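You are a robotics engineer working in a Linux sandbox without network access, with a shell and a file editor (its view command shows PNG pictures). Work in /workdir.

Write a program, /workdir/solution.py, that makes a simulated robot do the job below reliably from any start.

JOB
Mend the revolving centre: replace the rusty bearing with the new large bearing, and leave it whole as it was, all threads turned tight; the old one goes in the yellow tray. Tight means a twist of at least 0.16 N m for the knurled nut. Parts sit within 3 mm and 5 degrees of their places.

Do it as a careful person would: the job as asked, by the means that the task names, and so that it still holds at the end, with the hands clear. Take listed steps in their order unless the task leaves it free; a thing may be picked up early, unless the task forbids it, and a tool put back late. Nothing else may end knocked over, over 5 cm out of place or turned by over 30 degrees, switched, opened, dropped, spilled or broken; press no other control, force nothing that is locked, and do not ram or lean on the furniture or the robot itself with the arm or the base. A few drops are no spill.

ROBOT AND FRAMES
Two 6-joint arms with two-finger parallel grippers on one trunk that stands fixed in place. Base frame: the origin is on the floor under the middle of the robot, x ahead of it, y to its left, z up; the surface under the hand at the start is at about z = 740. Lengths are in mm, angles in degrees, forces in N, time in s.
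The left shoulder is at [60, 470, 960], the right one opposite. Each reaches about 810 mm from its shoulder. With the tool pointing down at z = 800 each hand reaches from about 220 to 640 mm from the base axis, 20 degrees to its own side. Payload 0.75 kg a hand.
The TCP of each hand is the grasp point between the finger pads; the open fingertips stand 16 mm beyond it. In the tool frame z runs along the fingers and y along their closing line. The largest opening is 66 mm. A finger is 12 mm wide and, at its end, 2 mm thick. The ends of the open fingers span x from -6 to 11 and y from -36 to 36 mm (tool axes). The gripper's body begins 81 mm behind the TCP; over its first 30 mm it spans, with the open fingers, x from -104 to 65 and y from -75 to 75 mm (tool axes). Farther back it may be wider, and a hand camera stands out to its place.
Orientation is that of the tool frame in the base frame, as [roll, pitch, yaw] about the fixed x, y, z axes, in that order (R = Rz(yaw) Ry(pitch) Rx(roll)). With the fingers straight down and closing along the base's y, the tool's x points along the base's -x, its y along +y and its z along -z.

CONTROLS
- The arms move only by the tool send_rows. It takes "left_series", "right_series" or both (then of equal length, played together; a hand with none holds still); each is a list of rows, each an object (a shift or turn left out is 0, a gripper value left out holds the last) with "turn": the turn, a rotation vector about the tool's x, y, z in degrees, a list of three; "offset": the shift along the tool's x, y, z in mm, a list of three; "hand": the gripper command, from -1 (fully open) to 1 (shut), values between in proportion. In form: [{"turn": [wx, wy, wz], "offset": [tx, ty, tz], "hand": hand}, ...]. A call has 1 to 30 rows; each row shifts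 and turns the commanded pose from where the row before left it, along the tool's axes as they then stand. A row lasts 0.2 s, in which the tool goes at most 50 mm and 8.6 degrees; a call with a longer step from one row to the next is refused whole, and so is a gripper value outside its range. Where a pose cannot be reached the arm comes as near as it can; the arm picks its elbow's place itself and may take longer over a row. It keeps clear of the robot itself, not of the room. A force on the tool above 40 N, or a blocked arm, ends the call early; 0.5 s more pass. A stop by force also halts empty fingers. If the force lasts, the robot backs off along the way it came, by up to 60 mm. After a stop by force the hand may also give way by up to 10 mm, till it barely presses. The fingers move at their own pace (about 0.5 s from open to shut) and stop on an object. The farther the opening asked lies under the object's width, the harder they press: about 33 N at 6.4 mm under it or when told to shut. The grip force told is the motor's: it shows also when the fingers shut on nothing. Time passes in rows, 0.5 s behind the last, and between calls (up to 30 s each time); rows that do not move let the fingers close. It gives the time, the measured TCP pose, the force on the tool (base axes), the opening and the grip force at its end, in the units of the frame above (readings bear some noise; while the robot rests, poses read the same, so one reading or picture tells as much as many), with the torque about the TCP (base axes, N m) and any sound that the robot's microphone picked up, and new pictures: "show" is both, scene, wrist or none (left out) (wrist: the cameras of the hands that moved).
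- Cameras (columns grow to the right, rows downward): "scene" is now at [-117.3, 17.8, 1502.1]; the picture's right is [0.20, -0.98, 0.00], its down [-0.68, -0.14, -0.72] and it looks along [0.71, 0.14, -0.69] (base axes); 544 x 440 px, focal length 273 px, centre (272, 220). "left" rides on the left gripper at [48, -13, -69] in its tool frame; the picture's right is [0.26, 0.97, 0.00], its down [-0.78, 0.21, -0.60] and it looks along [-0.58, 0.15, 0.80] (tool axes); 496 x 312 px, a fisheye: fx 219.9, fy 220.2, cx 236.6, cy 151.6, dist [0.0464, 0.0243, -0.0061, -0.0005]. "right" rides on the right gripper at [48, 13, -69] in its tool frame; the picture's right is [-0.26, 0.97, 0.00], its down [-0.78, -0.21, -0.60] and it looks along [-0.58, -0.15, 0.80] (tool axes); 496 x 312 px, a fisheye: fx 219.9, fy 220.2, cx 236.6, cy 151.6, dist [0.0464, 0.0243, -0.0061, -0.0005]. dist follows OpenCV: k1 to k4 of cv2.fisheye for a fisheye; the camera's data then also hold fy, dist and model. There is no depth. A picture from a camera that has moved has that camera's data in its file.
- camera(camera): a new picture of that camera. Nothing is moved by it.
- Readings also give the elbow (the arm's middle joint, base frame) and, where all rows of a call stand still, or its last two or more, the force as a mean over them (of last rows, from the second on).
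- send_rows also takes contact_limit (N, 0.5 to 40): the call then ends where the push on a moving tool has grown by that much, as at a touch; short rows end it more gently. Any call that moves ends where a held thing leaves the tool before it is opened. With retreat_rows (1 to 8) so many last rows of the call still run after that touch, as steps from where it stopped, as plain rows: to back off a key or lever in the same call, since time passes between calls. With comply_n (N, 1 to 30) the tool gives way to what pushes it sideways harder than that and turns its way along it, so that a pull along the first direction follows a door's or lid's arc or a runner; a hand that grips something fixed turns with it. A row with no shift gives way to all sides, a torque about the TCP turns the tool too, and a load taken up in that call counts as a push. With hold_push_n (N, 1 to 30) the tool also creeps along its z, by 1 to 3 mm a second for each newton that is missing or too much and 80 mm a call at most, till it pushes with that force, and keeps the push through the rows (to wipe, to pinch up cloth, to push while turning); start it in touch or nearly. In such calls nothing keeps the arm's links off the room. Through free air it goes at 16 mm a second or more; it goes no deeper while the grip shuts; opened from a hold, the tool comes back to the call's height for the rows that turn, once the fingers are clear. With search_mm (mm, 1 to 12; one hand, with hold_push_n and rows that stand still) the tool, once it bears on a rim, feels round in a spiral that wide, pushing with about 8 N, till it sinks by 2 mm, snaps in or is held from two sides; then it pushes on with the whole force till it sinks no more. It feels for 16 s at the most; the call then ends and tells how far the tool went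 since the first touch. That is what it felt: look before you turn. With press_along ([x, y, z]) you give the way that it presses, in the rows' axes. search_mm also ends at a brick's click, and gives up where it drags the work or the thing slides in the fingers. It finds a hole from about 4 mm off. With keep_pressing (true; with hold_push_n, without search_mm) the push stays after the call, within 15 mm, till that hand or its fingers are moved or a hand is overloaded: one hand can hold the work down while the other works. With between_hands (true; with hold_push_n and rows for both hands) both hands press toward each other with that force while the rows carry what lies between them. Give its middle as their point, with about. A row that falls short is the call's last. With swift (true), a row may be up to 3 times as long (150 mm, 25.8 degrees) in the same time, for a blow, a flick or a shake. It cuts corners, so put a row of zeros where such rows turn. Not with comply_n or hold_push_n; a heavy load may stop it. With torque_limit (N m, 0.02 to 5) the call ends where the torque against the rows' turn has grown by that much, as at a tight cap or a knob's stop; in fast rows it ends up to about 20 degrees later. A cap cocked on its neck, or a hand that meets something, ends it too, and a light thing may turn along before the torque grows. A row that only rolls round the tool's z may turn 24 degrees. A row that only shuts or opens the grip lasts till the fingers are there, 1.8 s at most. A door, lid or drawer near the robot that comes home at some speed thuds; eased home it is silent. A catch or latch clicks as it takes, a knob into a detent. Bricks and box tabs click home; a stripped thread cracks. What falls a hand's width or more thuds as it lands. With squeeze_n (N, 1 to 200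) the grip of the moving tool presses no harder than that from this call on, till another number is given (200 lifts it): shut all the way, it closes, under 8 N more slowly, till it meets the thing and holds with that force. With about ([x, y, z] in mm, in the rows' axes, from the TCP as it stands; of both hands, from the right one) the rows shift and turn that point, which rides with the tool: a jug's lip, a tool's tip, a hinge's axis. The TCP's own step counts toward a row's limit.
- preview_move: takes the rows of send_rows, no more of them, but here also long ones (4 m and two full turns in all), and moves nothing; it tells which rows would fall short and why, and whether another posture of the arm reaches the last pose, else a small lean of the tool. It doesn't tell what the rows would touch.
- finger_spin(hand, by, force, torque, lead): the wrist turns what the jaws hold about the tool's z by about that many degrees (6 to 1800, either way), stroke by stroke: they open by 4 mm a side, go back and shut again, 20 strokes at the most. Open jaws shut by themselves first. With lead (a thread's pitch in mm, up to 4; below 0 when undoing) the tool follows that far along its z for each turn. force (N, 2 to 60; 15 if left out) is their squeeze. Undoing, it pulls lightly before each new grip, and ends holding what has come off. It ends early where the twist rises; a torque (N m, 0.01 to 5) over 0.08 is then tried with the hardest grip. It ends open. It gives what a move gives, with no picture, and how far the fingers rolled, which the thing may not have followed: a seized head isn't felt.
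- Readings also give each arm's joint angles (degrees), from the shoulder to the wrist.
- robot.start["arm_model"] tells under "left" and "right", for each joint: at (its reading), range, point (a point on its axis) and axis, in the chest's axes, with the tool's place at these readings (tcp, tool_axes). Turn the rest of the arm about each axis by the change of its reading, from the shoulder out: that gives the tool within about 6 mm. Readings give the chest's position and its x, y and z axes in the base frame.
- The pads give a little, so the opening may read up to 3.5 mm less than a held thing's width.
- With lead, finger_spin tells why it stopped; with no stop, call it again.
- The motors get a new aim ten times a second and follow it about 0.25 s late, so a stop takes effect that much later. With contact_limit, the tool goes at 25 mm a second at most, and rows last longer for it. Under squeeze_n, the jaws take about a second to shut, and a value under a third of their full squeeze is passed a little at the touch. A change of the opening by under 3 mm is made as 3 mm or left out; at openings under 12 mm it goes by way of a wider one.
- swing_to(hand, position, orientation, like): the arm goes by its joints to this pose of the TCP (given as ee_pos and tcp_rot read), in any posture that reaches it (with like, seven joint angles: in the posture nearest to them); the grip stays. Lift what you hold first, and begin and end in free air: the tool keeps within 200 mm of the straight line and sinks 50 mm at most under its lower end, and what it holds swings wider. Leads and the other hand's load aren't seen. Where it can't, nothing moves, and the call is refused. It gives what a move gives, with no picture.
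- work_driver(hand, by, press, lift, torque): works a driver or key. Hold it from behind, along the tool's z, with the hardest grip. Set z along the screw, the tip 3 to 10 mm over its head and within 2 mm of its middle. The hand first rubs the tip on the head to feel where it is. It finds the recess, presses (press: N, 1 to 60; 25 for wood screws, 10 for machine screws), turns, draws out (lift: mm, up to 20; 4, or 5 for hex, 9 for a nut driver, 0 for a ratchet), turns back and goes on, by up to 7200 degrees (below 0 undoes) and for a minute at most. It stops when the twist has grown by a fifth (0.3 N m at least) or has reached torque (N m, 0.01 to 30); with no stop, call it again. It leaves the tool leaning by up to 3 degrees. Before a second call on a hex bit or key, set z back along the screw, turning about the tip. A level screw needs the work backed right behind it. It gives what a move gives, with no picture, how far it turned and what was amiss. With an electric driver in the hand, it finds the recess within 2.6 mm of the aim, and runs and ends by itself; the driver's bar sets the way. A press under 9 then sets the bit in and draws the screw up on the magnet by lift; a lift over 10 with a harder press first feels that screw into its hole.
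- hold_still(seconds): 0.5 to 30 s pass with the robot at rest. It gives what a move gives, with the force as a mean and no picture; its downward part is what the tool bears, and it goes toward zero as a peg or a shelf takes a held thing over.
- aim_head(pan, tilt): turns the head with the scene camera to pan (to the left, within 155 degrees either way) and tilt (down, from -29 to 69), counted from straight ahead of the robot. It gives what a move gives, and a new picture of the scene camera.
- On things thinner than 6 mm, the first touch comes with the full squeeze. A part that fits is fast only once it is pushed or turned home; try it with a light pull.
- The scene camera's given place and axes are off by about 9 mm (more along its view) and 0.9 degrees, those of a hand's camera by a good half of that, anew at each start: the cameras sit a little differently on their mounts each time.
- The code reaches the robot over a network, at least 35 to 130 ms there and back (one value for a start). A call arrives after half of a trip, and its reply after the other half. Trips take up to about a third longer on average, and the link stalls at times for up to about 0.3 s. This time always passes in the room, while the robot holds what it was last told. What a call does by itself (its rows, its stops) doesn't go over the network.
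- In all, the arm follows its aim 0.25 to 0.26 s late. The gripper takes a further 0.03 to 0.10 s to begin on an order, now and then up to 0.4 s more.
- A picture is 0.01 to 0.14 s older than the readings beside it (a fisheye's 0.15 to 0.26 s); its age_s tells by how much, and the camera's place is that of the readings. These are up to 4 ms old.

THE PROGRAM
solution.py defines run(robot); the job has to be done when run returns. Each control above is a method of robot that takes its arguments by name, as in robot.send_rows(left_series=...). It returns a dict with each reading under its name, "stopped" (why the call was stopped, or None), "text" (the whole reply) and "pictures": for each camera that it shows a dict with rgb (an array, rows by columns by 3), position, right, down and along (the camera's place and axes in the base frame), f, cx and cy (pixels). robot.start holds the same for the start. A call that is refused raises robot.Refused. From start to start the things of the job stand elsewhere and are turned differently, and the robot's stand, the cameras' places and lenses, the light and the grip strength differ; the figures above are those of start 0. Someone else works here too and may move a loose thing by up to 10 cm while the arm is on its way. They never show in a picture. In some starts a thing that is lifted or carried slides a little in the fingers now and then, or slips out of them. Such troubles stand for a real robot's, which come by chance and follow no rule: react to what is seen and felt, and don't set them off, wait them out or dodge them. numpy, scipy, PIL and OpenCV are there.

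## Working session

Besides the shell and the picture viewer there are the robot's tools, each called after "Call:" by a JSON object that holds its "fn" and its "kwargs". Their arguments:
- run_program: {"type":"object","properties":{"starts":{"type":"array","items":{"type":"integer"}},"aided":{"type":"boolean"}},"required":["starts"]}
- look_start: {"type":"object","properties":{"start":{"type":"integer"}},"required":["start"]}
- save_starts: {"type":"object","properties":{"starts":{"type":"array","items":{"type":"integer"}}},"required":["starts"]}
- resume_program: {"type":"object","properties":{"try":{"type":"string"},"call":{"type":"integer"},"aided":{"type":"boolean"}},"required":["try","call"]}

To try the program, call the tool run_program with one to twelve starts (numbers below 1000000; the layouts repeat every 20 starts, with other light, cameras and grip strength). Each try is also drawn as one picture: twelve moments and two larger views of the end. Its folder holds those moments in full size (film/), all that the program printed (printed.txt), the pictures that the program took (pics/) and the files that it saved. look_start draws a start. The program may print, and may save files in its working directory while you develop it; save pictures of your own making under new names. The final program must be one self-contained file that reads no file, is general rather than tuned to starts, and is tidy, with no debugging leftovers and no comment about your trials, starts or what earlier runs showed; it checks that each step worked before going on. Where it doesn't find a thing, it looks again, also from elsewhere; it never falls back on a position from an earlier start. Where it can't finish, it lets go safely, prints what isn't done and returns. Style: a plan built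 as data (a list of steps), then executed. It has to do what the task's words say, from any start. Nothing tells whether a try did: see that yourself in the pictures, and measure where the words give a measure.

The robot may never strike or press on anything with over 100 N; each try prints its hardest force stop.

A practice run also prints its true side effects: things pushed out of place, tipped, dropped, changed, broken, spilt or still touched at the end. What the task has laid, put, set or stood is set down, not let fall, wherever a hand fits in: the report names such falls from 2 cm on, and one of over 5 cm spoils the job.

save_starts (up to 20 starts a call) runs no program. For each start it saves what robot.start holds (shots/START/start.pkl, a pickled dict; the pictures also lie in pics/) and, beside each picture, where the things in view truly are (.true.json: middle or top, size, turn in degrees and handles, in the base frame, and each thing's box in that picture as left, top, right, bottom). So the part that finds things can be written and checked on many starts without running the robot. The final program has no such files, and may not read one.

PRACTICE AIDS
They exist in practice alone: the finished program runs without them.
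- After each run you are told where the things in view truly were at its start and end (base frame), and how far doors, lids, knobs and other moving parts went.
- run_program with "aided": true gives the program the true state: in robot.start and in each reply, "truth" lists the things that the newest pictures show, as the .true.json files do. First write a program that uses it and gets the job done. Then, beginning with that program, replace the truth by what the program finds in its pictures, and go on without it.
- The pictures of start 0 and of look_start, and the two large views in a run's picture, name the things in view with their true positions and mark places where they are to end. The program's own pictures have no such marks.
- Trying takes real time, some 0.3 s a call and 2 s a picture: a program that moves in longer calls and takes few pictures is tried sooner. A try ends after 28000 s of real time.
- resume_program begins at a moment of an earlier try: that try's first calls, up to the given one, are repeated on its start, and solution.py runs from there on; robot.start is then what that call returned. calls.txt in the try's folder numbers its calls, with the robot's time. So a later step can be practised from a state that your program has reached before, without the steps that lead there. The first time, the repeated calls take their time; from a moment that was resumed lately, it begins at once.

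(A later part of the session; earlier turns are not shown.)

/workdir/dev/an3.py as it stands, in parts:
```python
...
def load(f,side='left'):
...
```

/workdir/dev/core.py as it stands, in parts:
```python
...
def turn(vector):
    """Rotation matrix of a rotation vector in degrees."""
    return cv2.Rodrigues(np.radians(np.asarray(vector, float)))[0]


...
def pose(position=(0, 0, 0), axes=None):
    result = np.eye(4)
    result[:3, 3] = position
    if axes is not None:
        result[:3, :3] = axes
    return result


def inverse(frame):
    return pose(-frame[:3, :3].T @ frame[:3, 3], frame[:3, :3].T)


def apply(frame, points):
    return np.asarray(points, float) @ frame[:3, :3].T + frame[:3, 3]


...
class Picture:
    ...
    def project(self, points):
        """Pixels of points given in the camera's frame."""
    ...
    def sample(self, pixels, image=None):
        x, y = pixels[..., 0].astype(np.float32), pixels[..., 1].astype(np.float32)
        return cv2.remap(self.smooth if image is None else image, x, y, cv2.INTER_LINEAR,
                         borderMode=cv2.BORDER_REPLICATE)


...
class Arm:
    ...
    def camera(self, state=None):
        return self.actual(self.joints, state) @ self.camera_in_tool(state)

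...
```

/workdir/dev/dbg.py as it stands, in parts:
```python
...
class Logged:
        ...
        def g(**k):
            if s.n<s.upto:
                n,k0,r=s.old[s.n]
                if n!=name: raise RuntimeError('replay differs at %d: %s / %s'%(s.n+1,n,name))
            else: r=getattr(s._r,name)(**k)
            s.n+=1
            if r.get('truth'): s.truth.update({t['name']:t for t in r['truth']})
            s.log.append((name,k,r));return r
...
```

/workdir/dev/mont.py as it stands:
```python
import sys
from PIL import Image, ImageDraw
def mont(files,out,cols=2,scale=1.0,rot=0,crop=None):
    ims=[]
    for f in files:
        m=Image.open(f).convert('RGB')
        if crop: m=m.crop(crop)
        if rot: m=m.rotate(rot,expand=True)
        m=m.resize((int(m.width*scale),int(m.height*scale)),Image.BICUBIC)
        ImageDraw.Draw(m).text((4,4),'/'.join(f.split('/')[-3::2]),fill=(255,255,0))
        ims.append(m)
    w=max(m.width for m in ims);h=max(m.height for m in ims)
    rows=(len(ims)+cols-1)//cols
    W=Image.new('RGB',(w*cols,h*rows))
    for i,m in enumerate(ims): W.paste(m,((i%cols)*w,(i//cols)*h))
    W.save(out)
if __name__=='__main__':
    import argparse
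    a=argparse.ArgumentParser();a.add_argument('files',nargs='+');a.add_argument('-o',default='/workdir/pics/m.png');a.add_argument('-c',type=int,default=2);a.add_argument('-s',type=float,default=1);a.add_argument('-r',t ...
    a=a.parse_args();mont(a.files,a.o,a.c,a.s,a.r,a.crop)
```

View /workdir/pics/m.png

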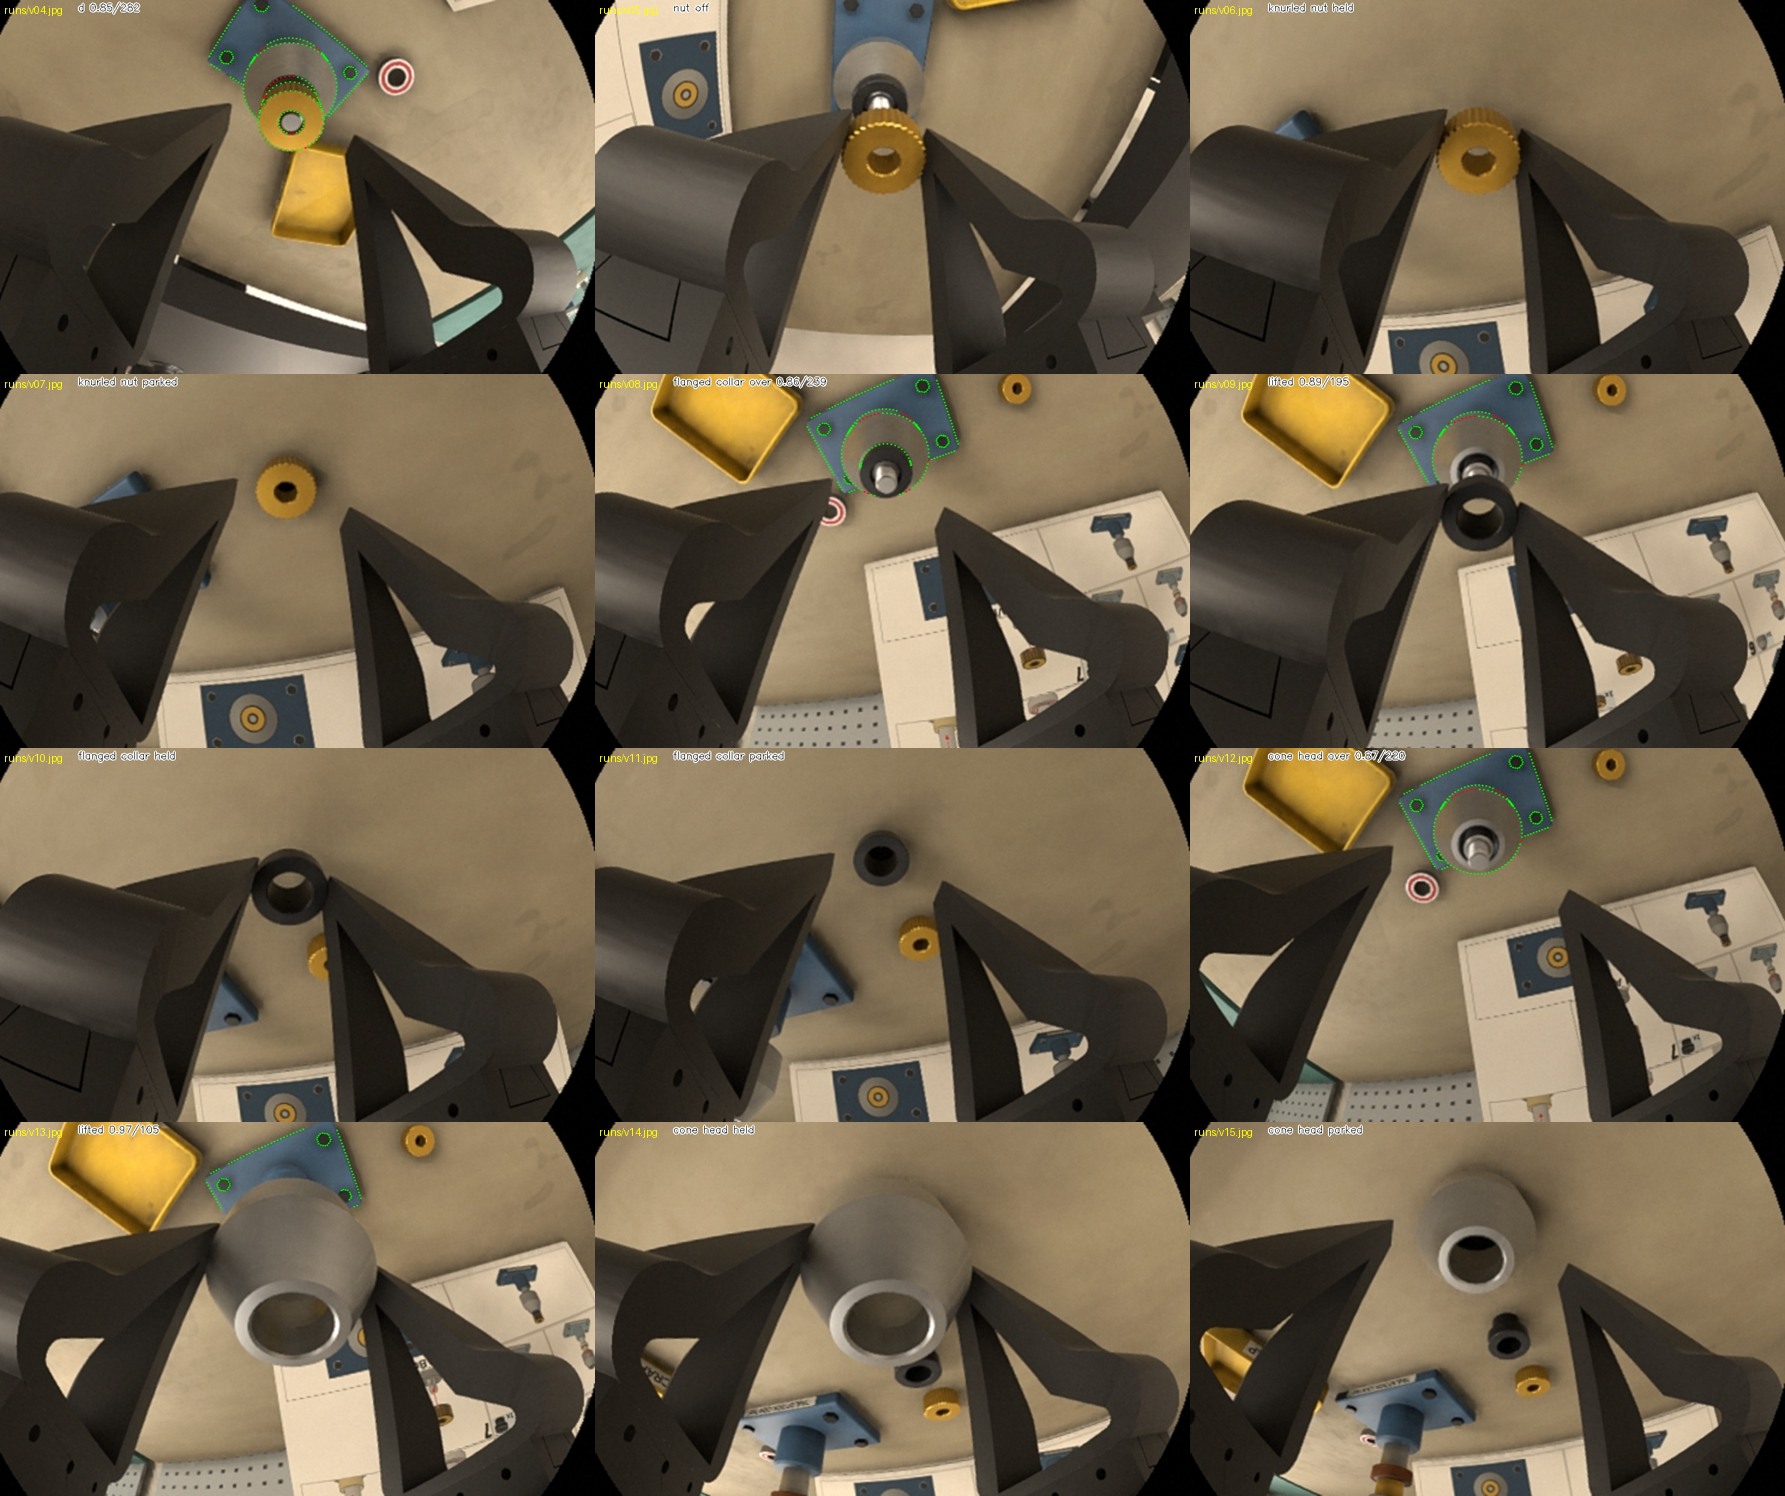

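```bash
cd /workdir; python3 dev/mont.py runs/010_start1/v{16,17,18,24,25,26,27,28,29,30,31,32}.jpg -c 4 -s 0.8 --crop 240 0 760 480
```

```text
(no output)
```

View /workdir/pics/m.png

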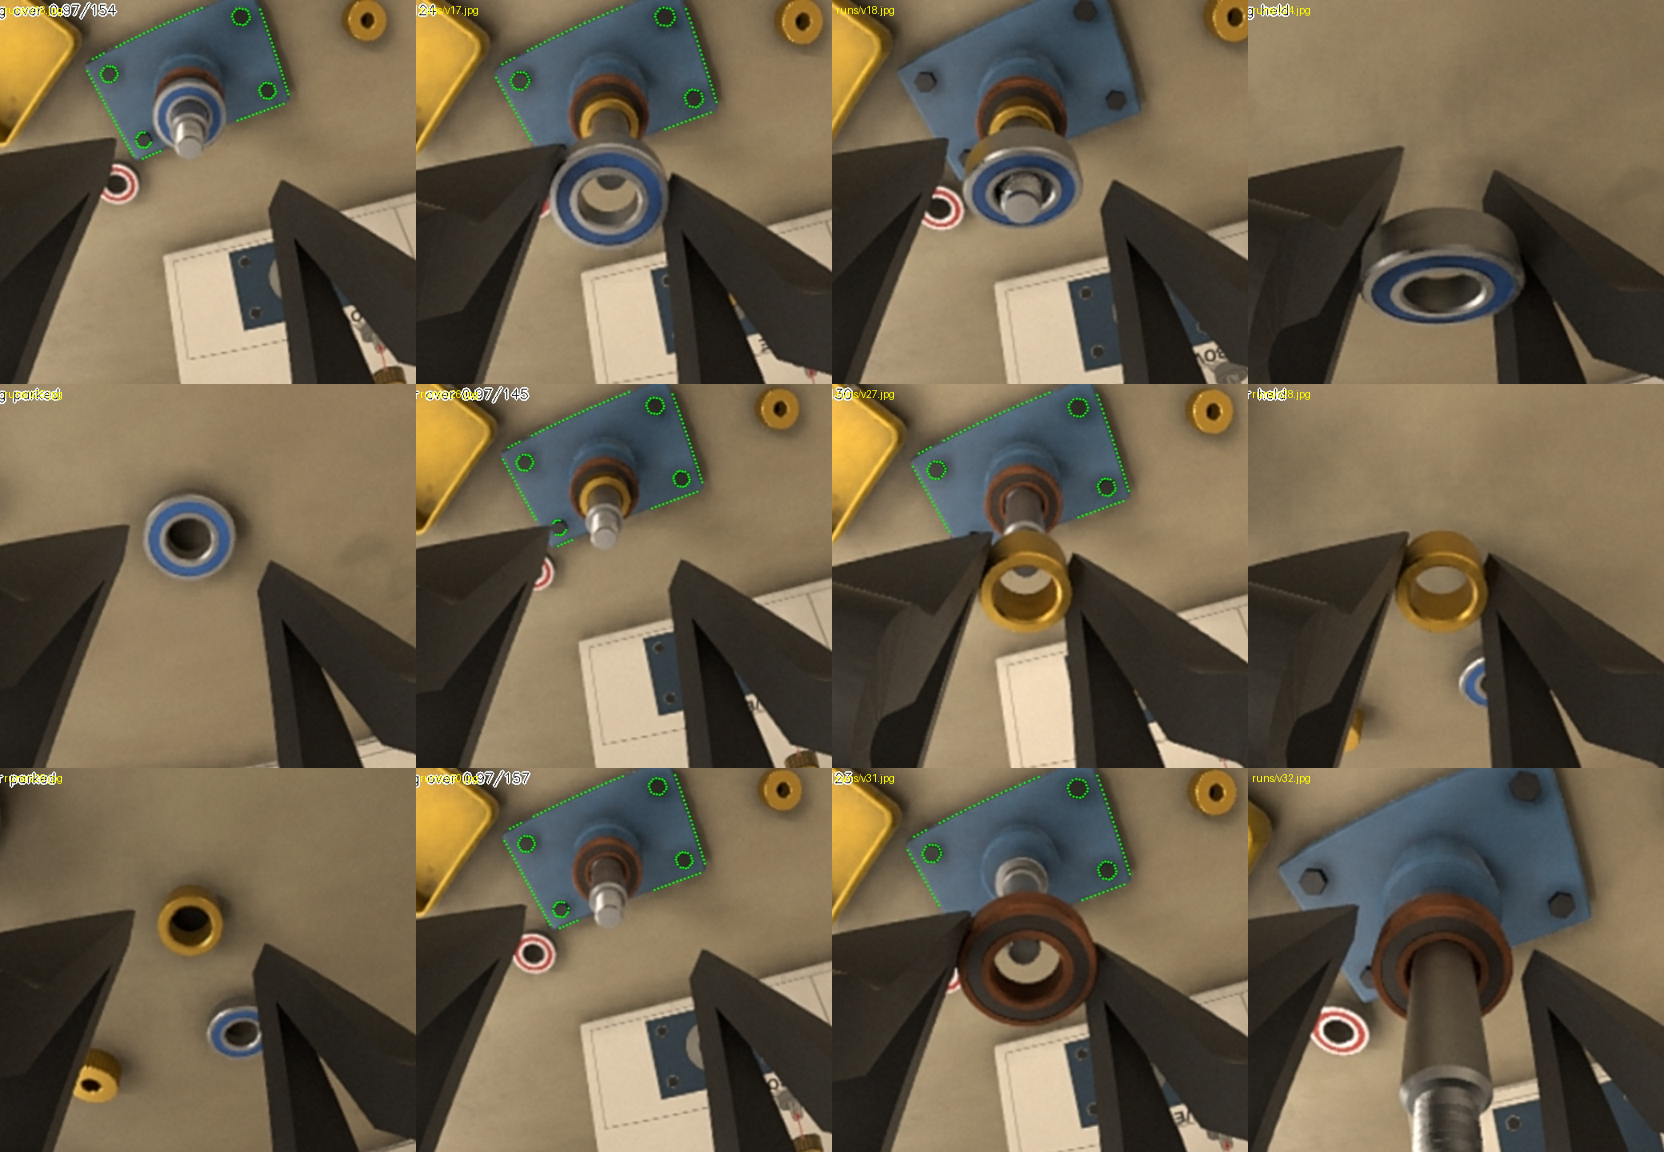

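```bash
cd /workdir; cat > dev/cal_parts.py <<'E'
import sys,pickle;sys.path.insert(0,'/workdir/dev')
from core import *
from scipy.optimize import minimize
np.set_printoptions(precision=2,suppress=True,linewidth=170)
H={'knurled nut':14,'flanged collar':22,'cone head':48,'small bearing':9,'brass spacer':15,'rusty bearing':10,'large bearing':10}
R={'knurled nut':14,'flanged collar':13.5,'cone head':14.3,'small bearing':16,'brass spacer':11.5,'rusty bearing':17.5,'large bearing':17.5}
def shots(run):
    d=pickle.load(open('/workdir/runs/%s/log.pkl'%run,'rb'))
    C=[t for t in d['start']['truth'] if t['name']=='knurled nut'][0]['centre']
    for i,s in enumerate(d['shots']):
        r=d['log'][s['n']-1][2]
        tr={t['name']:(np.array(t['centre'])-[C[0],C[1],740],t['tilt']) for t in r['truth'] if t['name'] in H}
        yield i+1,s,Picture(r['pictures']['left']),tr
def profile(p,cam,c,rr):
    a=np.linspace(0,2*np.pi,90,endpoint=False)
    P=c+rr[:,None,None]*np.stack([np.cos(a),np.sin(a),0*a],-1)[None]
    return p.sample(p.project(apply(inverse(cam),P)),p.rgb.astype(np.float32))
if __name__=='__main__':
  ims=[]
  for name in H:
    out=[]
    for run in ['010_start1','010_start2','010_start3','008_start1','008_start4']:
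        for i,s,p,tr in shots(run):
            if name not in tr or tr[name][1]>2: continue
            c=tr[name][0]+[0,0,H[name]/2];d=np.linalg.norm(c-s['cam'][:3,3])
            if not (s['tag'].startswith(name) and 'over' not in s['tag'] or name=='rusty bearing' and s['tag']=='lifted' and d<95 or name=='large bearing' and s['tag']=='d'): continue
            rr=np.arange(3,R[name]+2.1,.25)
            def cost(x):
                m=profile(p,s['cam'],c+[x[0],x[1],0],rr).mean(1);return -(np.diff(m,axis=0)**2).sum()
            x=minimize(cost,[0,0],method='Nelder-Mead',options=dict(initial_simplex=[[0,0],[1,0],[0,1]])).x
            m=profile(p,s['cam'],c+[*x,0],rr).mean(1);g=np.linalg.norm(np.diff(m,axis=0),axis=1)
            pk=[k for k in range(1,len(g)-1) if g[k]>g[k-1] and g[k]>=g[k+1] and g[k]>5]
            out.append('  %s %d d%.0f off%s '%(run[2:],i,d,x.round(1))+' '.join('%.2f(%d)'%(rr[k]+.125+.125*(g[k-1]-g[k+1])/(g[k-1]-2*g[k]+g[k+1]),g[k]) for k in pk))
    print(name);print('\n'.join(out[:6]))
E
python3 dev/cal_parts.py
```

```text
knurled nut
  0_start1 6 d89 off[-1.9  0.9] 5.53(18) 13.74(5) 14.28(6)
  0_start1 7 d124 off[-2.2  0.5] 5.26(31) 13.76(12)
  0_start2 6 d98 off[2. 0.] 5.28(15) 14.03(6)
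  0_start2 7 d131 off[0.5 0.2] 5.13(19) 13.76(8)
  0_start3 6 d95 off[-0.8 -0.7] 5.03(12)
  0_start3 7 d129 off[-0.8 -0.4] 4.97(21) 13.74(8)
flanged collar
  0_start1 11 d131 off[ 0.3 -1.2] 10.65(7)
  0_start2 10 d101 off[0.  1.3] 14.97(6)
  0_start2 11 d137 off[0.1 0.6] 7.72(6) 13.57(6)
  0_start3 10 d102 off[ 0.9 -1.5] 7.11(6) 12.67(7)
  0_start3 11 d138 off[-1.1 -0.7] 7.51(8) 13.51(7)
  8_start1 8 d85 off[-0.4  0.1] 5.30(10) 6.57(12) 13.51(19)
cone head
  0_start1 14 d69 off[-1.6  0.8] 10.94(44) 12.41(6) 14.52(11) 15.46(5)
  0_start1 15 d103 off[-1.8  0.7] 10.70(40) 14.43(15)
  0_start2 14 d80 off[-0.  1.] 10.82(28) 14.36(14)
  0_start2 15 d113 off[0.6 1.2] 10.52(26) 14.30(12)
  0_start3 14 d80 off[-0.9 -0.2] 10.59(32) 14.09(7) 15.01(6)
  0_start3 15 d115 off[-0.9 -0.9] 10.33(29) 14.21(9)
small bearing
  0_start1 25 d124 off[-1.9  0.8] 7.85(34) 10.12(14) 14.09(14) 16.16(15)
  0_start2 24 d94 off[ 2.  -0.3] 7.71(8) 10.42(12) 14.11(10) 17.03(5)
  0_start2 25 d136 off[1.5 0.4] 7.62(19) 10.15(9) 13.95(9) 16.19(9)
  0_start3 25 d132 off[-0.6 -0. ] 7.52(23) 10.08(10) 13.85(10) 16.07(11)
  8_start1 18 d86 off[-0.3  0.1] 8.45(18) 10.11(20) 13.80(29) 15.87(7) 16.32(7)
  8_start4 18 d90 off[-0.  -0.2] 8.47(20) 10.24(19) 13.79(28) 15.50(6)
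brass spacer
  0_start1 28 d89 off[-0.9  2.2] 5.88(12) 7.05(9) 9.50(6)
  0_start1 29 d128 off[-2.7  0.7] 7.78(28) 11.54(12)
  0_start2 28 d99 off[1.  0.2] 8.29(9) 10.15(5)
  0_start2 29 d136 off[0.6 0.1] 7.61(19) 11.31(8)
  0_start3 28 d98 off[ 0.3 -1.2] 7.67(6)
  0_start3 29 d136 off[-0.8  0.2] 7.45(21) 11.50(9)
rusty bearing
  0_start1 31 d87 off[-3.4  1.6] 3.33(6) 4.63(5) 7.35(29) 16.25(7)
  0_start1 34 d85 off[-2.   0.2] 5.17(18) 7.55(13) 17.43(7) 18.70(11)
  0_start1 37 d83 off[-0.6  0.6] 3.85(19) 8.30(8) 17.71(18)
  8_start1 28 d85 off[-0.4  0.2] 3.53(6) 17.15(10)
  8_start4 28 d88 off[-0.8  0.1] 17.13(14)
large bearing
  0_start1 4 d257 off[ 0.6 -0.5] 8.91(37) 11.56(25) 14.92(25) 17.29(27)
  0_start2 4 d254 off[1.3 0.3] 8.51(20) 11.78(14) 14.59(14) 17.56(14)
  0_start3 4 d280 off[0.1 0.6] 8.01(14) 11.85(5) 14.50(6) 17.79(8)
  8_start1 4 d255 off[ 0.6 -0.4] 8.86(35) 11.47(25) 14.92(25) 17.31(27)
  8_start4 4 d254 off[ 0.3 -0.1] 8.28(15) 11.62(7) 14.85(5) 17.55(5)
```

```bash
cd /workdir
python3 - <<'E'
import pickle,json,glob,numpy as np
np.set_printoptions(precision=2,suppress=True,linewidth=170)
s=pickle.load(open('shots/0/start.pkl','rb'))
m=s['arm_model']['left'];print(np.array(m['range']).tolist());print(m['at']);print(np.array(m['point']));print(m['tcp'])
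for k in range(20):
    f=glob.glob('shots/%d/pics/*scene*.true.json'%k)[0];t=json.load(open(f))
    t=t if isinstance(t,list) else t.get('things',t)
    if k==0: print(t)
    d={x['name']:x for x in t};l=d.get('leaflet');n=d.get('knurled nut') or d.get('cone head')
    print(k,l and (np.array(l['centre'])-n['centre'])[:2],l and l['yaw'],l and l['size'], d['scrap tray']['yaw'] if 'scrap tray' in d else None,end=' | ')
E
cat > /tmp/col.py <<'E'
import sys;sys.path.insert(0,'/workdir/dev')
from cal_parts import *
def feat(c):
    c=np.log(c+8);return np.stack([c[...,0]-c[...,2],c[...,1]-(c[...,0]+c[...,2])/2,c.mean(-1)],-1)
B={'knurled nut':[(0,4),(7,12)],'flanged collar':[(0,6),(9,12)],'cone head':[(0,8),(11.5,13.5),(17,22)],'small bearing':[(0,6),(8.2,9.5),(11,13),(14.5,15.5)],'brass spacer':[(0,6),(8.5,10.5)],'large bearing':[(0,7),(9.3,10.7),(12.3,14.2),(15.8,16.8)],'rusty bearing':[(9.3,10.7),(12.3,14.2),(15.8,16.8)]}
for name in B:
    out=[];seen=set()
    for run in ['010_start1','010_start2','010_start3','008_start4']:
        for i,s,p,tr in shots(run):
            if name not in tr or tr[name][1]>2 or run in seen: continue
            c=tr[name][0]+[0,0,H[name]/2];d=np.linalg.norm(c-s['cam'][:3,3])
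            if not (s['tag']==name+' parked' or name=='rusty bearing' and s['tag']=='lifted' and d<95 or name=='large bearing' and s['tag']=='d'): continue
            seen.add(run);rr=np.arange(0,R[name]+9,.25)
            def cost(x):
                m=profile(p,s['cam'],c+[x[0],x[1],0],rr).mean(1);return -(np.diff(m,axis=0)**2).sum()
            x=minimize(cost,[0,0],method='Nelder-Mead',options=dict(initial_simplex=[[0,0],[1,0],[0,1]])).x
            f=feat(profile(p,s['cam'],c+[*x,0],rr));t=np.median(feat(p.smooth[:100,100:400]).reshape(-1,3),0)
            print(name[:8],run[2:],t,*[np.median(f[(rr>=a)&(rr<=b)].reshape(-1,3),0)-t for a,b in B[name]])
E
python3 /tmp/col.py
```

```text
[[-175.0, 175.0], [-104.0, 70.0], [0.0, 0.0], [2.0, 178.0], [-175.0, 175.0], [-105.0, 126.0], [-175.0, 175.0]]
[39.04, 1.81, 0.01, 83.83, -0.01, 95.61, 38.89]
[[ 60.  470.  -48.1]
 [ 60.  470.    0. ]
 [ 60.  470.    0. ]
 [113.6 426.5 298. ]
 [268.5 300.9 313.2]
 [345.9 238.1 320.8]
 [344.1 239.6 216.1]]
[342.6, 240.9, 121.1]
[{'name': 'large bearing', 'centre': [541.0, 14.0, 745.0], 'size': [35.0, 35.0, 10.0], 'yaw': 93.0, 'tilt': 0, 'foot_top_z': [740.0, 750.0], 'box': [306, 244, 316, 253]}, {'name': 'cone head', 'centre': [530.0, 140.0, 829.0], 'size': [54.0, 54.0, 48.0], 'yaw': -90.0, 'tilt': 0, 'foot_top_z': [805.0, 853.0], 'box': [269, 223, 285, 239]}, {'name': 'flanged collar', 'centre': [530.0, 140.0, 852.0], 'size': [27.0, 27.0, 22.0], 'yaw': -90.0, 'tilt': 0, 'foot_top_z': [841.0, 863.0]}, {'name': 'knurled nut', 'centre': [530.0, 140.0, 871.0], 'size': [28.0, 28.0, 14.0], 'yaw': -90.0, 'tilt': 0, 'foot_top_z': [864.0, 878.0], 'box': [273, 216, 281, 225]}, {'name': 'scrap tray', 'top': [451.0, -113.0, 744.0], 'size': [124.0, 94.0], 'yaw': -55.0}, {'name': 'yellow tray', 'centre':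 [451.0, -113.0, 752.0], 'size': [130.0, 100.0, 25.0], 'yaw': -55.0, 'tilt': 0, 'foot_top_z': [740.0, 765.0], 'box': [323, 255, 373, 293]}, {'name': 'leaflet', 'centre': [713.0, 226.0, 873.0], 'size': [420.0, 193.0, 265.0], 'yaw': -96.0, 'tilt': 0, 'foot_top_z': [740.0, 1005.0], 'box': [208, 143, 325, 237]}]
0 [183.  86.] -96.0 [420.0, 193.0, 265.0] -55.0 | 1 None None None -157.0 | 2 None None None -27.0 | 3 [224. -27.] -106.0 [420.0, 193.0, 265.0] 9.0 | 4 None None None -109.0 | 5 None None None 20.0 | 6 None None None -102.0 | 7 [195.  84.] -81.0 [420.0, 193.0, 265.0] -119.0 | 8 None None None -55.0 | 9 None None None -106.0 | 10 [ 213. -111.] -89.0 [420.0, 193.0, 265.0] -68.0 | 11 [215.  88.] -94.0 [420.0, 193.0, 265.0] -119.0 | 12 None None None 6.0 | 13 None None None -91.0 | 14 [202. -27.] -85.0 [420.0, 193.0, 265.0] -128.0 | 15 [291.  40.] -96.0 [420.0, 193.0, 265.0] -104.0 | 16 None None None -99.0 | 17 None None None -61.0 | 18 None None None -129.0 | 19 None None None -69.0 | knurled  0_start1 [0.41 0.06 4.81] [ 0.71  0.16 -1.57] [ 0.85  0.27 -0.18]
knurled  0_start2 [0.29 0.05 4.6 ] [ 0.92  0.23 -1.48] [ 0.84  0.25 -0.09]
knurled  0_start3 [0.21 0.06 4.87] [ 0.88  0.25 -1.36] [ 0.85  0.26 -0.2 ]
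knurled  8_start4 [0.23 0.05 4.92] [ 0.87  0.23 -1.54] [ 0.82  0.26 -0.14]
flanged  0_start1 [0.4  0.07 4.8 ] [ 0.03 -0.01 -1.98] [-0.24 -0.05 -0.78]
flanged  0_start2 [0.29 0.05 4.6 ] [-0.11 -0.04 -2.11] [-0.27 -0.06 -0.8 ]
flanged  0_start3 [0.2  0.06 4.84] [-0.02 -0.   -2.17] [-0.27 -0.06 -0.81]
flanged  8_start4 [0.23 0.05 4.95] [ 0.04  0.02 -2.05] [-0.28 -0.06 -0.78]
cone hea 0_start1 [0.39 0.06 4.82] [ 0.05  0.01 -1.04] [-0.24 -0.04  0.19] [-0.03 -0.01 -0.1 ]
cone hea 0_start2 [0.29 0.05 4.62] [ 0.01  0.01 -1.12] [-0.25 -0.04  0.23] [-0.04 -0.01 -0.16]
cone hea 0_start3 [0.2  0.06 4.87] [ 0.01  0.01 -1.02] [-0.23 -0.04  0.16] [-0.03 -0.01 -0.1 ]
cone hea 8_start4 [0.22 0.05 4.73] [ 0.02  0.01 -0.89] [-0.24 -0.04  0.33] [-0.04 -0.01  0.02]
small be 0_start1 [0.41 0.06 4.84] [-0.02 -0.01 -1.26] [-0.27 -0.05  0.06] [-1.12 -0.08 -0.22] [-0.29 -0.06  0.04]
small be 0_start2 [0.29 0.05 4.66] [-0.04 -0.02 -1.34] [-0.28 -0.06  0.05] [-1.02 -0.09 -0.24] [-0.3  -0.06  0.02]
small be 0_start3 [0.21 0.06 4.87] [-0.05 -0.01 -1.24] [-0.29 -0.06  0.01] [-1.08 -0.08 -0.24] [-0.28 -0.06  0.  ]
brass sp 0_start1 [0.41 0.07 4.72] [ 0.06 -0.   -1.9 ] [ 0.76  0.24 -0.11]
brass sp 0_start2 [0.29 0.05 4.63] [ 0.49  0.06 -1.87] [ 0.73  0.22 -0.07]
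brass sp 0_start3 [0.21 0.06 4.87] [ 0.51  0.1  -1.95] [ 0.75  0.23 -0.14]
large be 0_start1 [0.36 0.06 4.87] [-0.03 -0.02 -1.  ] [-0.19 -0.09  0.51] [ 0.4  -0.31 -0.08] [-0.16 -0.08  0.5 ]
large be 0_start2 [0.27 0.05 4.61] [-0.08 -0.02 -0.99] [-0.15 -0.09  0.43] [ 0.27 -0.27  0.03] [-0.14 -0.08  0.45]
large be 0_start3 [0.18 0.05 4.77] [-0.08 -0.01 -1.01] [-0.01 -0.13  0.24] [ 0.22 -0.24  0.13] [-0.03 -0.1   0.31]
large be 8_start4 [0.19 0.04 4.95] [-0.04 -0.01 -0.93] [-0.02 -0.11  0.01] [ 0.41 -0.3  -0.21] [ 0.02 -0.1  -0.02]
rusty be 0_start1 [0.41 0.06 4.7 ] [ 0.42 -0.07 -0.64] [-0.12 -0.06 -0.82] [ 0.31 -0.07 -0.57]
```

```bash
cd /workdir; python3 - <<'E'
import sys,pickle;sys.path.insert(0,'dev')
from core import *
ims=[]
for k in (0,10,15,3):
    s=pickle.load(open('shots/%d/start.pkl'%k,'rb'));p=Picture(s['pictures']['scene'])
    import json,glob
    t=json.load(open(glob.glob('shots/%d/pics/*scene*.true.json'%k)[0]));l=[x for x in t if x['name']=='leaflet'][0]
    F=pose([*l['centre'][:2],740],turn([0,0,l['yaw']]))
    im=cv2.resize(p.rgb,None,fx=3,fy=3,interpolation=cv2.INTER_CUBIC)
    for lean,col in ((15,(255,0,0)),(25,(0,255,0)),(35,(0,0,255))):
        d=265*np.tan(np.radians(lean))
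        P=np.array([[-210,-96.5,0],[210,-96.5,0],[210,-96.5+d,265],[-210,-96.5+d,265]])
        uv=p.project(apply(inverse(p.frame)@F,P))*3+1
        cv2.polylines(im,[uv.astype(np.int32)],True,col,1)
    c=uv.mean(0).astype(int);ims.append(im[max(0,c[1]-200):c[1]+220,c[0]-300:c[0]+300][:420])
cv2.imwrite('pics/m.png',np.vstack([np.hstack(ims[:2]),np.hstack(ims[2:])])[:,:,::-1])
E
```

```text
Traceback (most recent call last):
  File "<stdin>", line 7, in <module>
TypeError: string indices must be integers, not 'str'
```

View /workdir/pics/m.png

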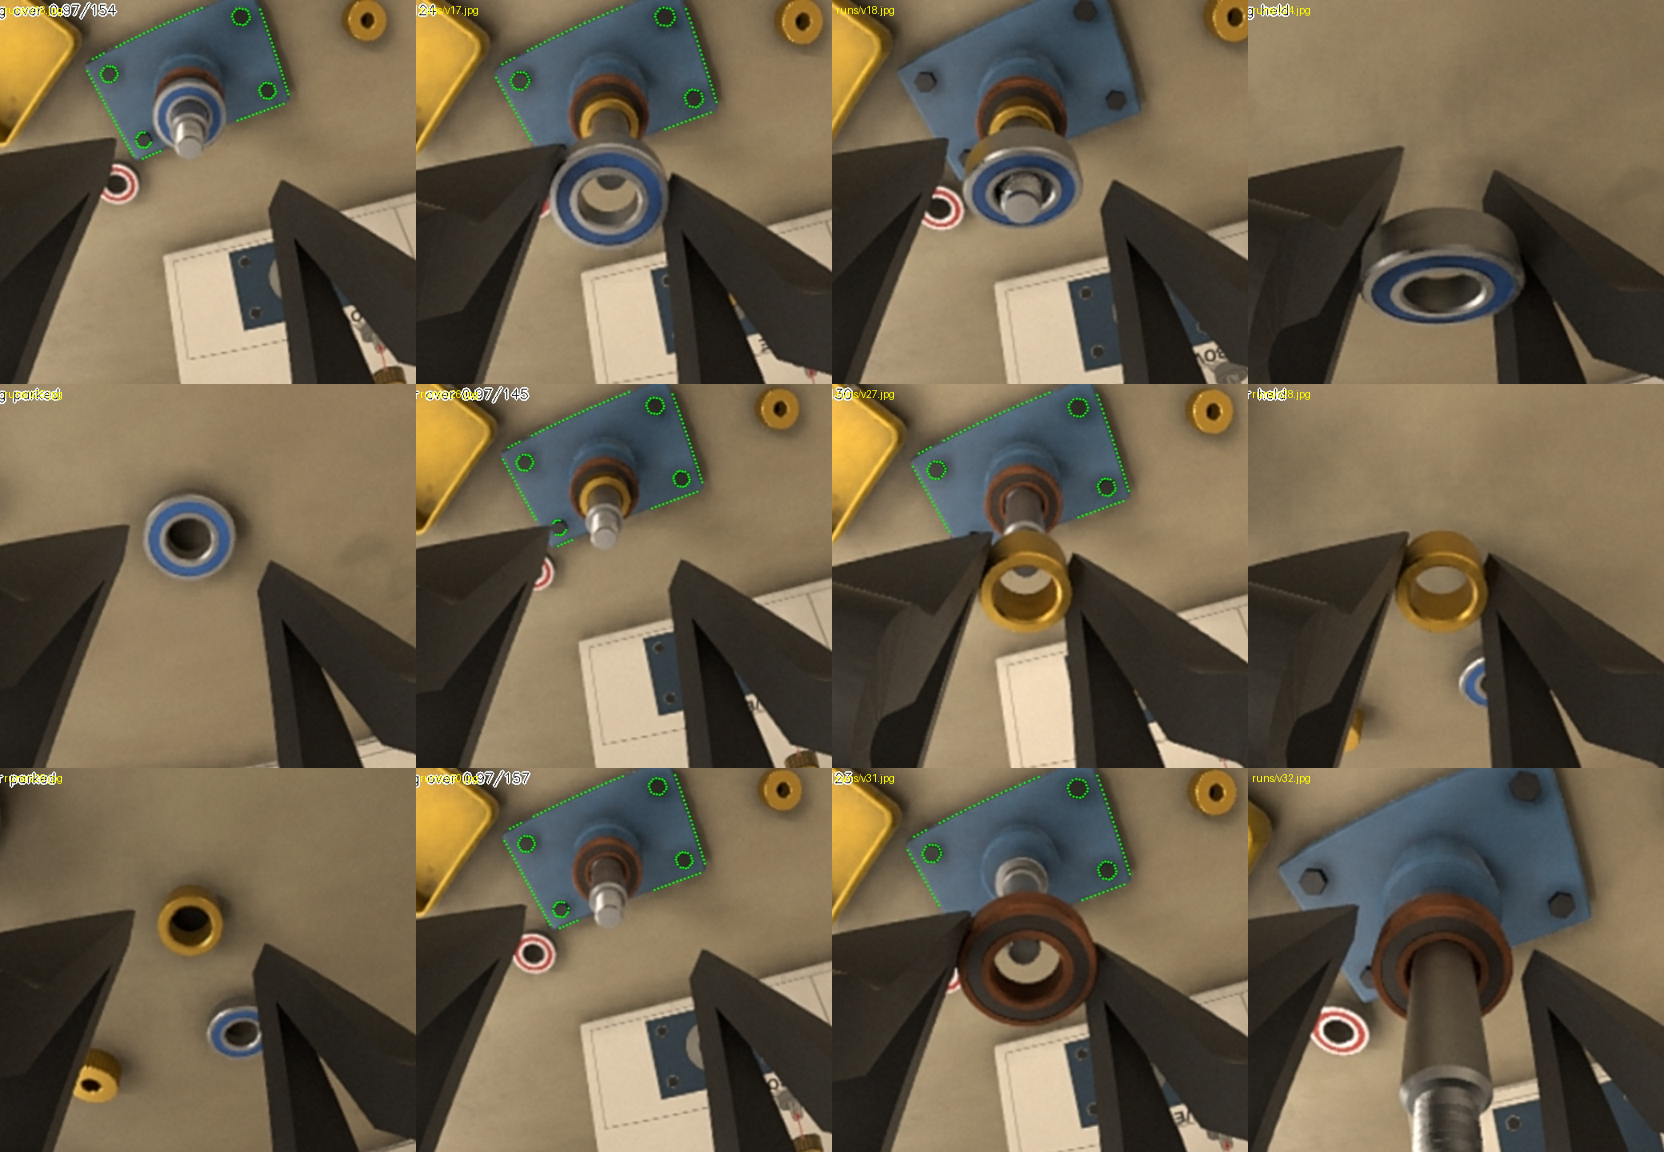

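```bash
cd /workdir; cat > solution.py <<'E'
import pickle
def run(robot):
    for side,y in (('left',430),('right',-430)):
        robot.swing_to(hand=side,position=[310,y,1040],orientation=[180,0,180])
    a=robot.aim_head(pan=0,tilt=50)
    b=robot.camera(camera='scene')
    pickle.dump((robot.start,a,b),open('scene.pkl','wb'))
E
```

```text
(no output)
```

Call:
{"fn": "run_program", "kwargs": {"starts": [20,21,22,23,24,25,26,27,28,29], "aided": true}}

```text
start 20: the program ran to its end; ended at 5 s after 4 calls; force stops 0; side effects: none; picture: runs/013_start20/film.png
truly, at the start (base frame, mm): large bearing middle [541.0, 14.0, 745.0], turned 93.0 degrees; cone head middle [530.0, 140.0, 829.0], turned -90.0 degrees; knurled nut middle [530.0, 140.0, 871.0], turned -90.0 degrees; scrap tray top [451.0, -113.0, 744.0], turned -55.0 degrees; yellow tray middle [451.0, -113.0, 752.0], turned -55.0 degrees
truly, at the end (base frame, mm): large bearing middle [541.0, 14.0, 745.0], turned 93.0 degrees; cone head middle [530.0, 140.0, 829.0], turned -90.0 degrees; knurled nut middle [530.0, 140.0, 871.0], turned -90.0 degrees; scrap tray top [451.0, -113.0, 744.0], turned -55.0 degrees; yellow tray middle [451.0, -113.0, 752.0], turned -55.0 degrees

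start 21: the program ran to its end; ended at 5 s after 4 calls; force stops 0; side effects: none; picture: runs/013_start21/film.png
truly, at the start (base frame, mm): large bearing middle [531.0, 57.0, 745.0], turned 49.0 degrees; cone head middle [480.0, 140.0, 829.0], turned -90.0 degrees; knurled nut middle [480.0, 140.0, 871.0], turned -90.0 degrees; scrap tray top [386.0, 19.0, 744.0], turned -157.0 degrees; yellow tray middle [386.0, 19.0, 752.0], turned -157.0 degrees; leaflet middle [731.0, 257.0, 873.0], turned -96.0 degrees
truly, at the end (base frame, mm): large bearing middle [531.0, 57.0, 745.0], turned 49.0 degrees; cone head middle [480.0, 140.0, 829.0], turned -90.0 degrees; knurled nut middle [480.0, 140.0, 871.0], turned -90.0 degrees; scrap tray top [386.0, 19.0, 744.0], turned -157.0 degrees

start 22: the program ran to its end; ended at 5 s after 4 calls; force stops 0; side effects: none; picture: runs/013_start22/film.png
truly, at the start (base frame, mm): large bearing middle [568.0, 30.0, 745.0], turned -21.0 degrees; cone head middle [480.0, 90.0, 829.0], turned -90.0 degrees; knurled nut middle [480.0, 90.0, 871.0], turned -90.0 degrees; scrap tray top [342.0, 26.0, 744.0], turned -27.0 degrees; yellow tray middle [342.0, 26.0, 752.0], turned -27.0 degrees
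truly, at the end (base frame, mm): large bearing middle [568.0, 30.0, 745.0], turned -21.0 degrees; cone head middle [480.0, 90.0, 829.0], turned -90.0 degrees; knurled nut middle [480.0, 90.0, 871.0], turned -90.0 degrees; scrap tray top [342.0, 26.0, 744.0], turned -27.0 degrees

start 23: the program ran to its end; ended at 5 s after 4 calls; force stops 0; side effects: none; picture: runs/013_start23/film.png
truly, at the start (base frame, mm): large bearing middle [481.0, 33.0, 745.0], turned -147.0 degrees; cone head middle [480.0, 140.0, 829.0], turned -90.0 degrees; flanged collar middle [480.0, 140.0, 852.0], turned -90.0 degrees; knurled nut middle [480.0, 140.0, 871.0], turned -90.0 degrees; scrap tray top [328.0, -17.0, 744.0], turned 9.0 degrees; yellow tray middle [328.0, -17.0, 752.0], turned 9.0 degrees
truly, at the end (base frame, mm): large bearing middle [481.0, 33.0, 745.0], turned -147.0 degrees; cone head middle [480.0, 140.0, 829.0], turned -90.0 degrees; flanged collar middle [480.0, 140.0, 852.0], turned -90.0 degrees; knurled nut middle [480.0, 140.0, 871.0], turned -90.0 degrees; scrap tray top [328.0, -17.0, 744.0], turned 9.0 degrees

start 24: the program ran to its end; ended at 5 s after 4 calls; force stops 0; side effects: none; picture: runs/013_start24/film.png
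truly, at the start (base frame, mm): large bearing middle [364.0, 157.0, 745.0], turned -43.0 degrees; cone head middle [430.0, 140.0, 829.0], turned -90.0 degrees; flanged collar middle [430.0, 140.0, 852.0], turned -90.0 degrees; knurled nut middle [430.0, 140.0, 871.0], turned -90.0 degrees; scrap tray top [374.0, -47.0, 744.0], turned -109.0 degrees; yellow tray middle [374.0, -47.0, 752.0], turned -109.0 degrees; leaflet middle [741.0, 22.0, 873.0], turned -101.0 degrees
truly, at the end (base frame, mm): large bearing middle [364.0, 157.0, 745.0], turned -43.0 degrees; cone head middle [430.0, 140.0, 829.0], turned -90.0 degrees; flanged collar middle [430.0, 140.0, 852.0], turned -90.0 degrees; knurled nut middle [430.0, 140.0, 871.0], turned -90.0 degrees; scrap tray top [374.0, -47.0, 744.0], turned -109.0 degrees

start 25: the program ran to its end; ended at 4 s after 4 calls; force stops 0; side effects: none; picture: runs/013_start25/film.png
truly, at the start (base frame, mm): large bearing middle [542.0, 16.0, 745.0], turned 157.0 degrees; cone head middle [480.0, 90.0, 829.0], turned -90.0 degrees; flanged collar middle [480.0, 90.0, 852.0], turned -90.0 degrees; knurled nut middle [480.0, 90.0, 871.0], turned -90.0 degrees; scrap tray top [333.0, -101.0, 744.0], turned 20.0 degrees; yellow tray middle [333.0, -101.0, 752.0], turned 20.0 degrees; leaflet middle [697.0, 0.0, 873.0], turned -90.0 degrees
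truly, at the end (base frame, mm): large bearing middle [542.0, 16.0, 745.0], turned 157.0 degrees; cone head middle [480.0, 90.0, 829.0], turned -90.0 degrees; flanged collar middle [480.0, 90.0, 852.0], turned -90.0 degrees; knurled nut middle [480.0, 90.0, 871.0], turned -90.0 degrees; scrap tray top [333.0, -101.0, 744.0], turned 20.0 degrees; yellow tray middle [333.0, -101.0, 752.0], turned 20.0 degrees

start 26: the program ran to its end; ended at 4 s after 4 calls; force stops 0; side effects: none; picture: runs/013_start26/film.png
truly, at the start (base frame, mm): large bearing middle [373.0, 86.0, 745.0], turned -1.0 degrees; cone head middle [480.0, 90.0, 829.0], turned -90.0 degrees; flanged collar middle [480.0, 90.0, 852.0], turned -90.0 degrees; knurled nut middle [480.0, 90.0, 871.0], turned -90.0 degrees; scrap tray top [494.0, -94.0, 744.0], turned -102.0 degrees; yellow tray middle [494.0, -94.0, 752.0], turned -102.0 degrees; leaflet middle [730.0, 26.0, 873.0], turned -106.0 degrees
truly, at the end (base frame, mm): large bearing middle [373.0, 86.0, 745.0], turned -1.0 degrees; cone head middle [480.0, 90.0, 829.0], turned -90.0 degrees; flanged collar middle [480.0, 90.0, 852.0], turned -90.0 degrees; knurled nut middle [480.0, 90.0, 871.0], turned -90.0 degrees; scrap tray top [494.0, -94.0, 744.0], turned -102.0 degrees

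start 27: the program ran to its end; ended at 5 s after 4 calls; force stops 0; side effects: none; picture: runs/013_start27/film.png
truly, at the start (base frame, mm): large bearing middle [392.0, 117.0, 745.0], turned -49.0 degrees; cone head middle [480.0, 90.0, 829.0], turned -90.0 degrees; flanged collar middle [480.0, 90.0, 852.0], turned -90.0 degrees; knurled nut middle [480.0, 90.0, 871.0], turned -90.0 degrees; scrap tray top [367.0, -184.0, 744.0], turned -119.0 degrees; yellow tray middle [367.0, -184.0, 752.0], turned -119.0 degrees; leaflet middle [675.0, 174.0, 873.0], turned -81.0 degrees
truly, at the end (base frame, mm): large bearing middle [392.0, 117.0, 745.0], turned -49.0 degrees; cone head middle [480.0, 90.0, 829.0], turned -90.0 degrees; flanged collar middle [480.0, 90.0, 852.0], turned -90.0 degrees; knurled nut middle [480.0, 90.0, 871.0], turned -90.0 degrees; scrap tray top [367.0, -184.0, 744.0], turned -119.0 degrees; yellow tray middle [367.0, -184.0, 752.0], turned -119.0 degrees

start 28: the program ran to its end; ended at 5 s after 4 calls; force stops 0; side effects: none; picture: runs/013_start28/film.png
truly, at the start (base frame, mm): large bearing middle [438.0, 102.0, 745.0], turned -23.0 degrees; cone head middle [430.0, 190.0, 829.0], turned -90.0 degrees; flanged collar middle [430.0, 190.0, 852.0], turned -90.0 degrees; knurled nut middle [430.0, 190.0, 871.0], turned -90.0 degrees; scrap tray top [409.0, -144.0, 744.0], turned -55.0 degrees; yellow tray middle [409.0, -144.0, 752.0], turned -55.0 degrees
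truly, at the end (base frame, mm): large bearing middle [438.0, 102.0, 745.0], turned -23.0 degrees; cone head middle [430.0, 190.0, 829.0], turned -90.0 degrees; knurled nut middle [430.0, 190.0, 871.0], turned -90.0 degrees; scrap tray top [409.0, -144.0, 744.0], turned -55.0 degrees; yellow tray middle [409.0, -144.0, 752.0], turned -55.0 degrees

start 29: the program ran to its end; ended at 5 s after 4 calls; force stops 0; side effects: none; picture: runs/013_start29/film.png
truly, at the start (base frame, mm): large bearing middle [354.0, -43.0, 745.0], turned -97.0 degrees; cone head middle [430.0, -10.0, 829.0], turned -90.0 degrees; knurled nut middle [430.0, -10.0, 871.0], turned -90.0 degrees; scrap tray top [340.0, -328.0, 744.0], turned -106.0 degrees; yellow tray middle [340.0, -328.0, 752.0], turned -106.0 degrees
truly, at the end (base frame, mm): large bearing middle [354.0, -43.0, 745.0], turned -97.0 degrees; cone head middle [430.0, -10.0, 829.0], turned -90.0 degrees; flanged collar middle [430.0, -10.0, 852.0], turned -90.0 degrees; knurled nut middle [430.0, -10.0, 871.0], turned -90.0 degrees; scrap tray top [340.0, -328.0, 744.0], turned -106.0 degrees; yellow tray middle [340.0, -328.0, 752.0], turned -106.0 degrees
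```

```bash
cd /workdir; cat > /tmp/sc.py <<'E'
import sys,pickle,glob;sys.path.insert(0,'/workdir/dev')
from core import *
ims=[];rect=[]
for k in (20,25,27,29):
    s,a,b=pickle.load(open('runs/013_start%d/scene.pkl'%k,'rb'));p=Picture(b['pictures']['scene'])
    T={x['name']:x for x in s['truth']+a['truth']+b['truth']};l=T.get('leaflet')
    im=cv2.resize(p.rgb,None,fx=2.5,fy=2.5,interpolation=cv2.INTER_CUBIC)
    if l:
      F=pose([*l['centre'][:2],740],turn([0,0,l['yaw']]))
      for lean,col in ((15,(255,0,0)),(25,(0,255,0)),(35,(0,0,255))):
        d=265*np.tan(np.radians(lean))
        P=np.array([[-210,-96.5,0],[210,-96.5,0],[210,-96.5+d,265],[-210,-96.5+d,265]])
        uv=p.project(apply(inverse(p.frame)@F,P))*2.5+.75
        cv2.polylines(im,[uv.astype(np.int32)],True,col,1)
    ims.append(im[200:750,280:1080])
cv2.imwrite('pics/m.png',np.vstack([np.hstack(ims[:2]),np.hstack(ims[2:])])[:,:,::-1])
print(a['text'][-300:])
E
python3 /tmp/sc.py
```

```text
right_moment: [0.01, 0.07, -0.02]
right_opening: 66.1
right_grip_force: 0.2
right_joint angles: [9.4, -19.1, 0.0, 114.4, 0.0, 85.8, 9.2]
right_elbow: [18.1, -477.2, 1263.1]
chest position: [0.1, -0.1, 960.0]
chest axes: [[1.0, 0.0, 0.0], [0.0, 1.0, 0.0], [0.0, 0.0, 1.0]]
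head pan, tilt: [-0.1, 50.1]
```

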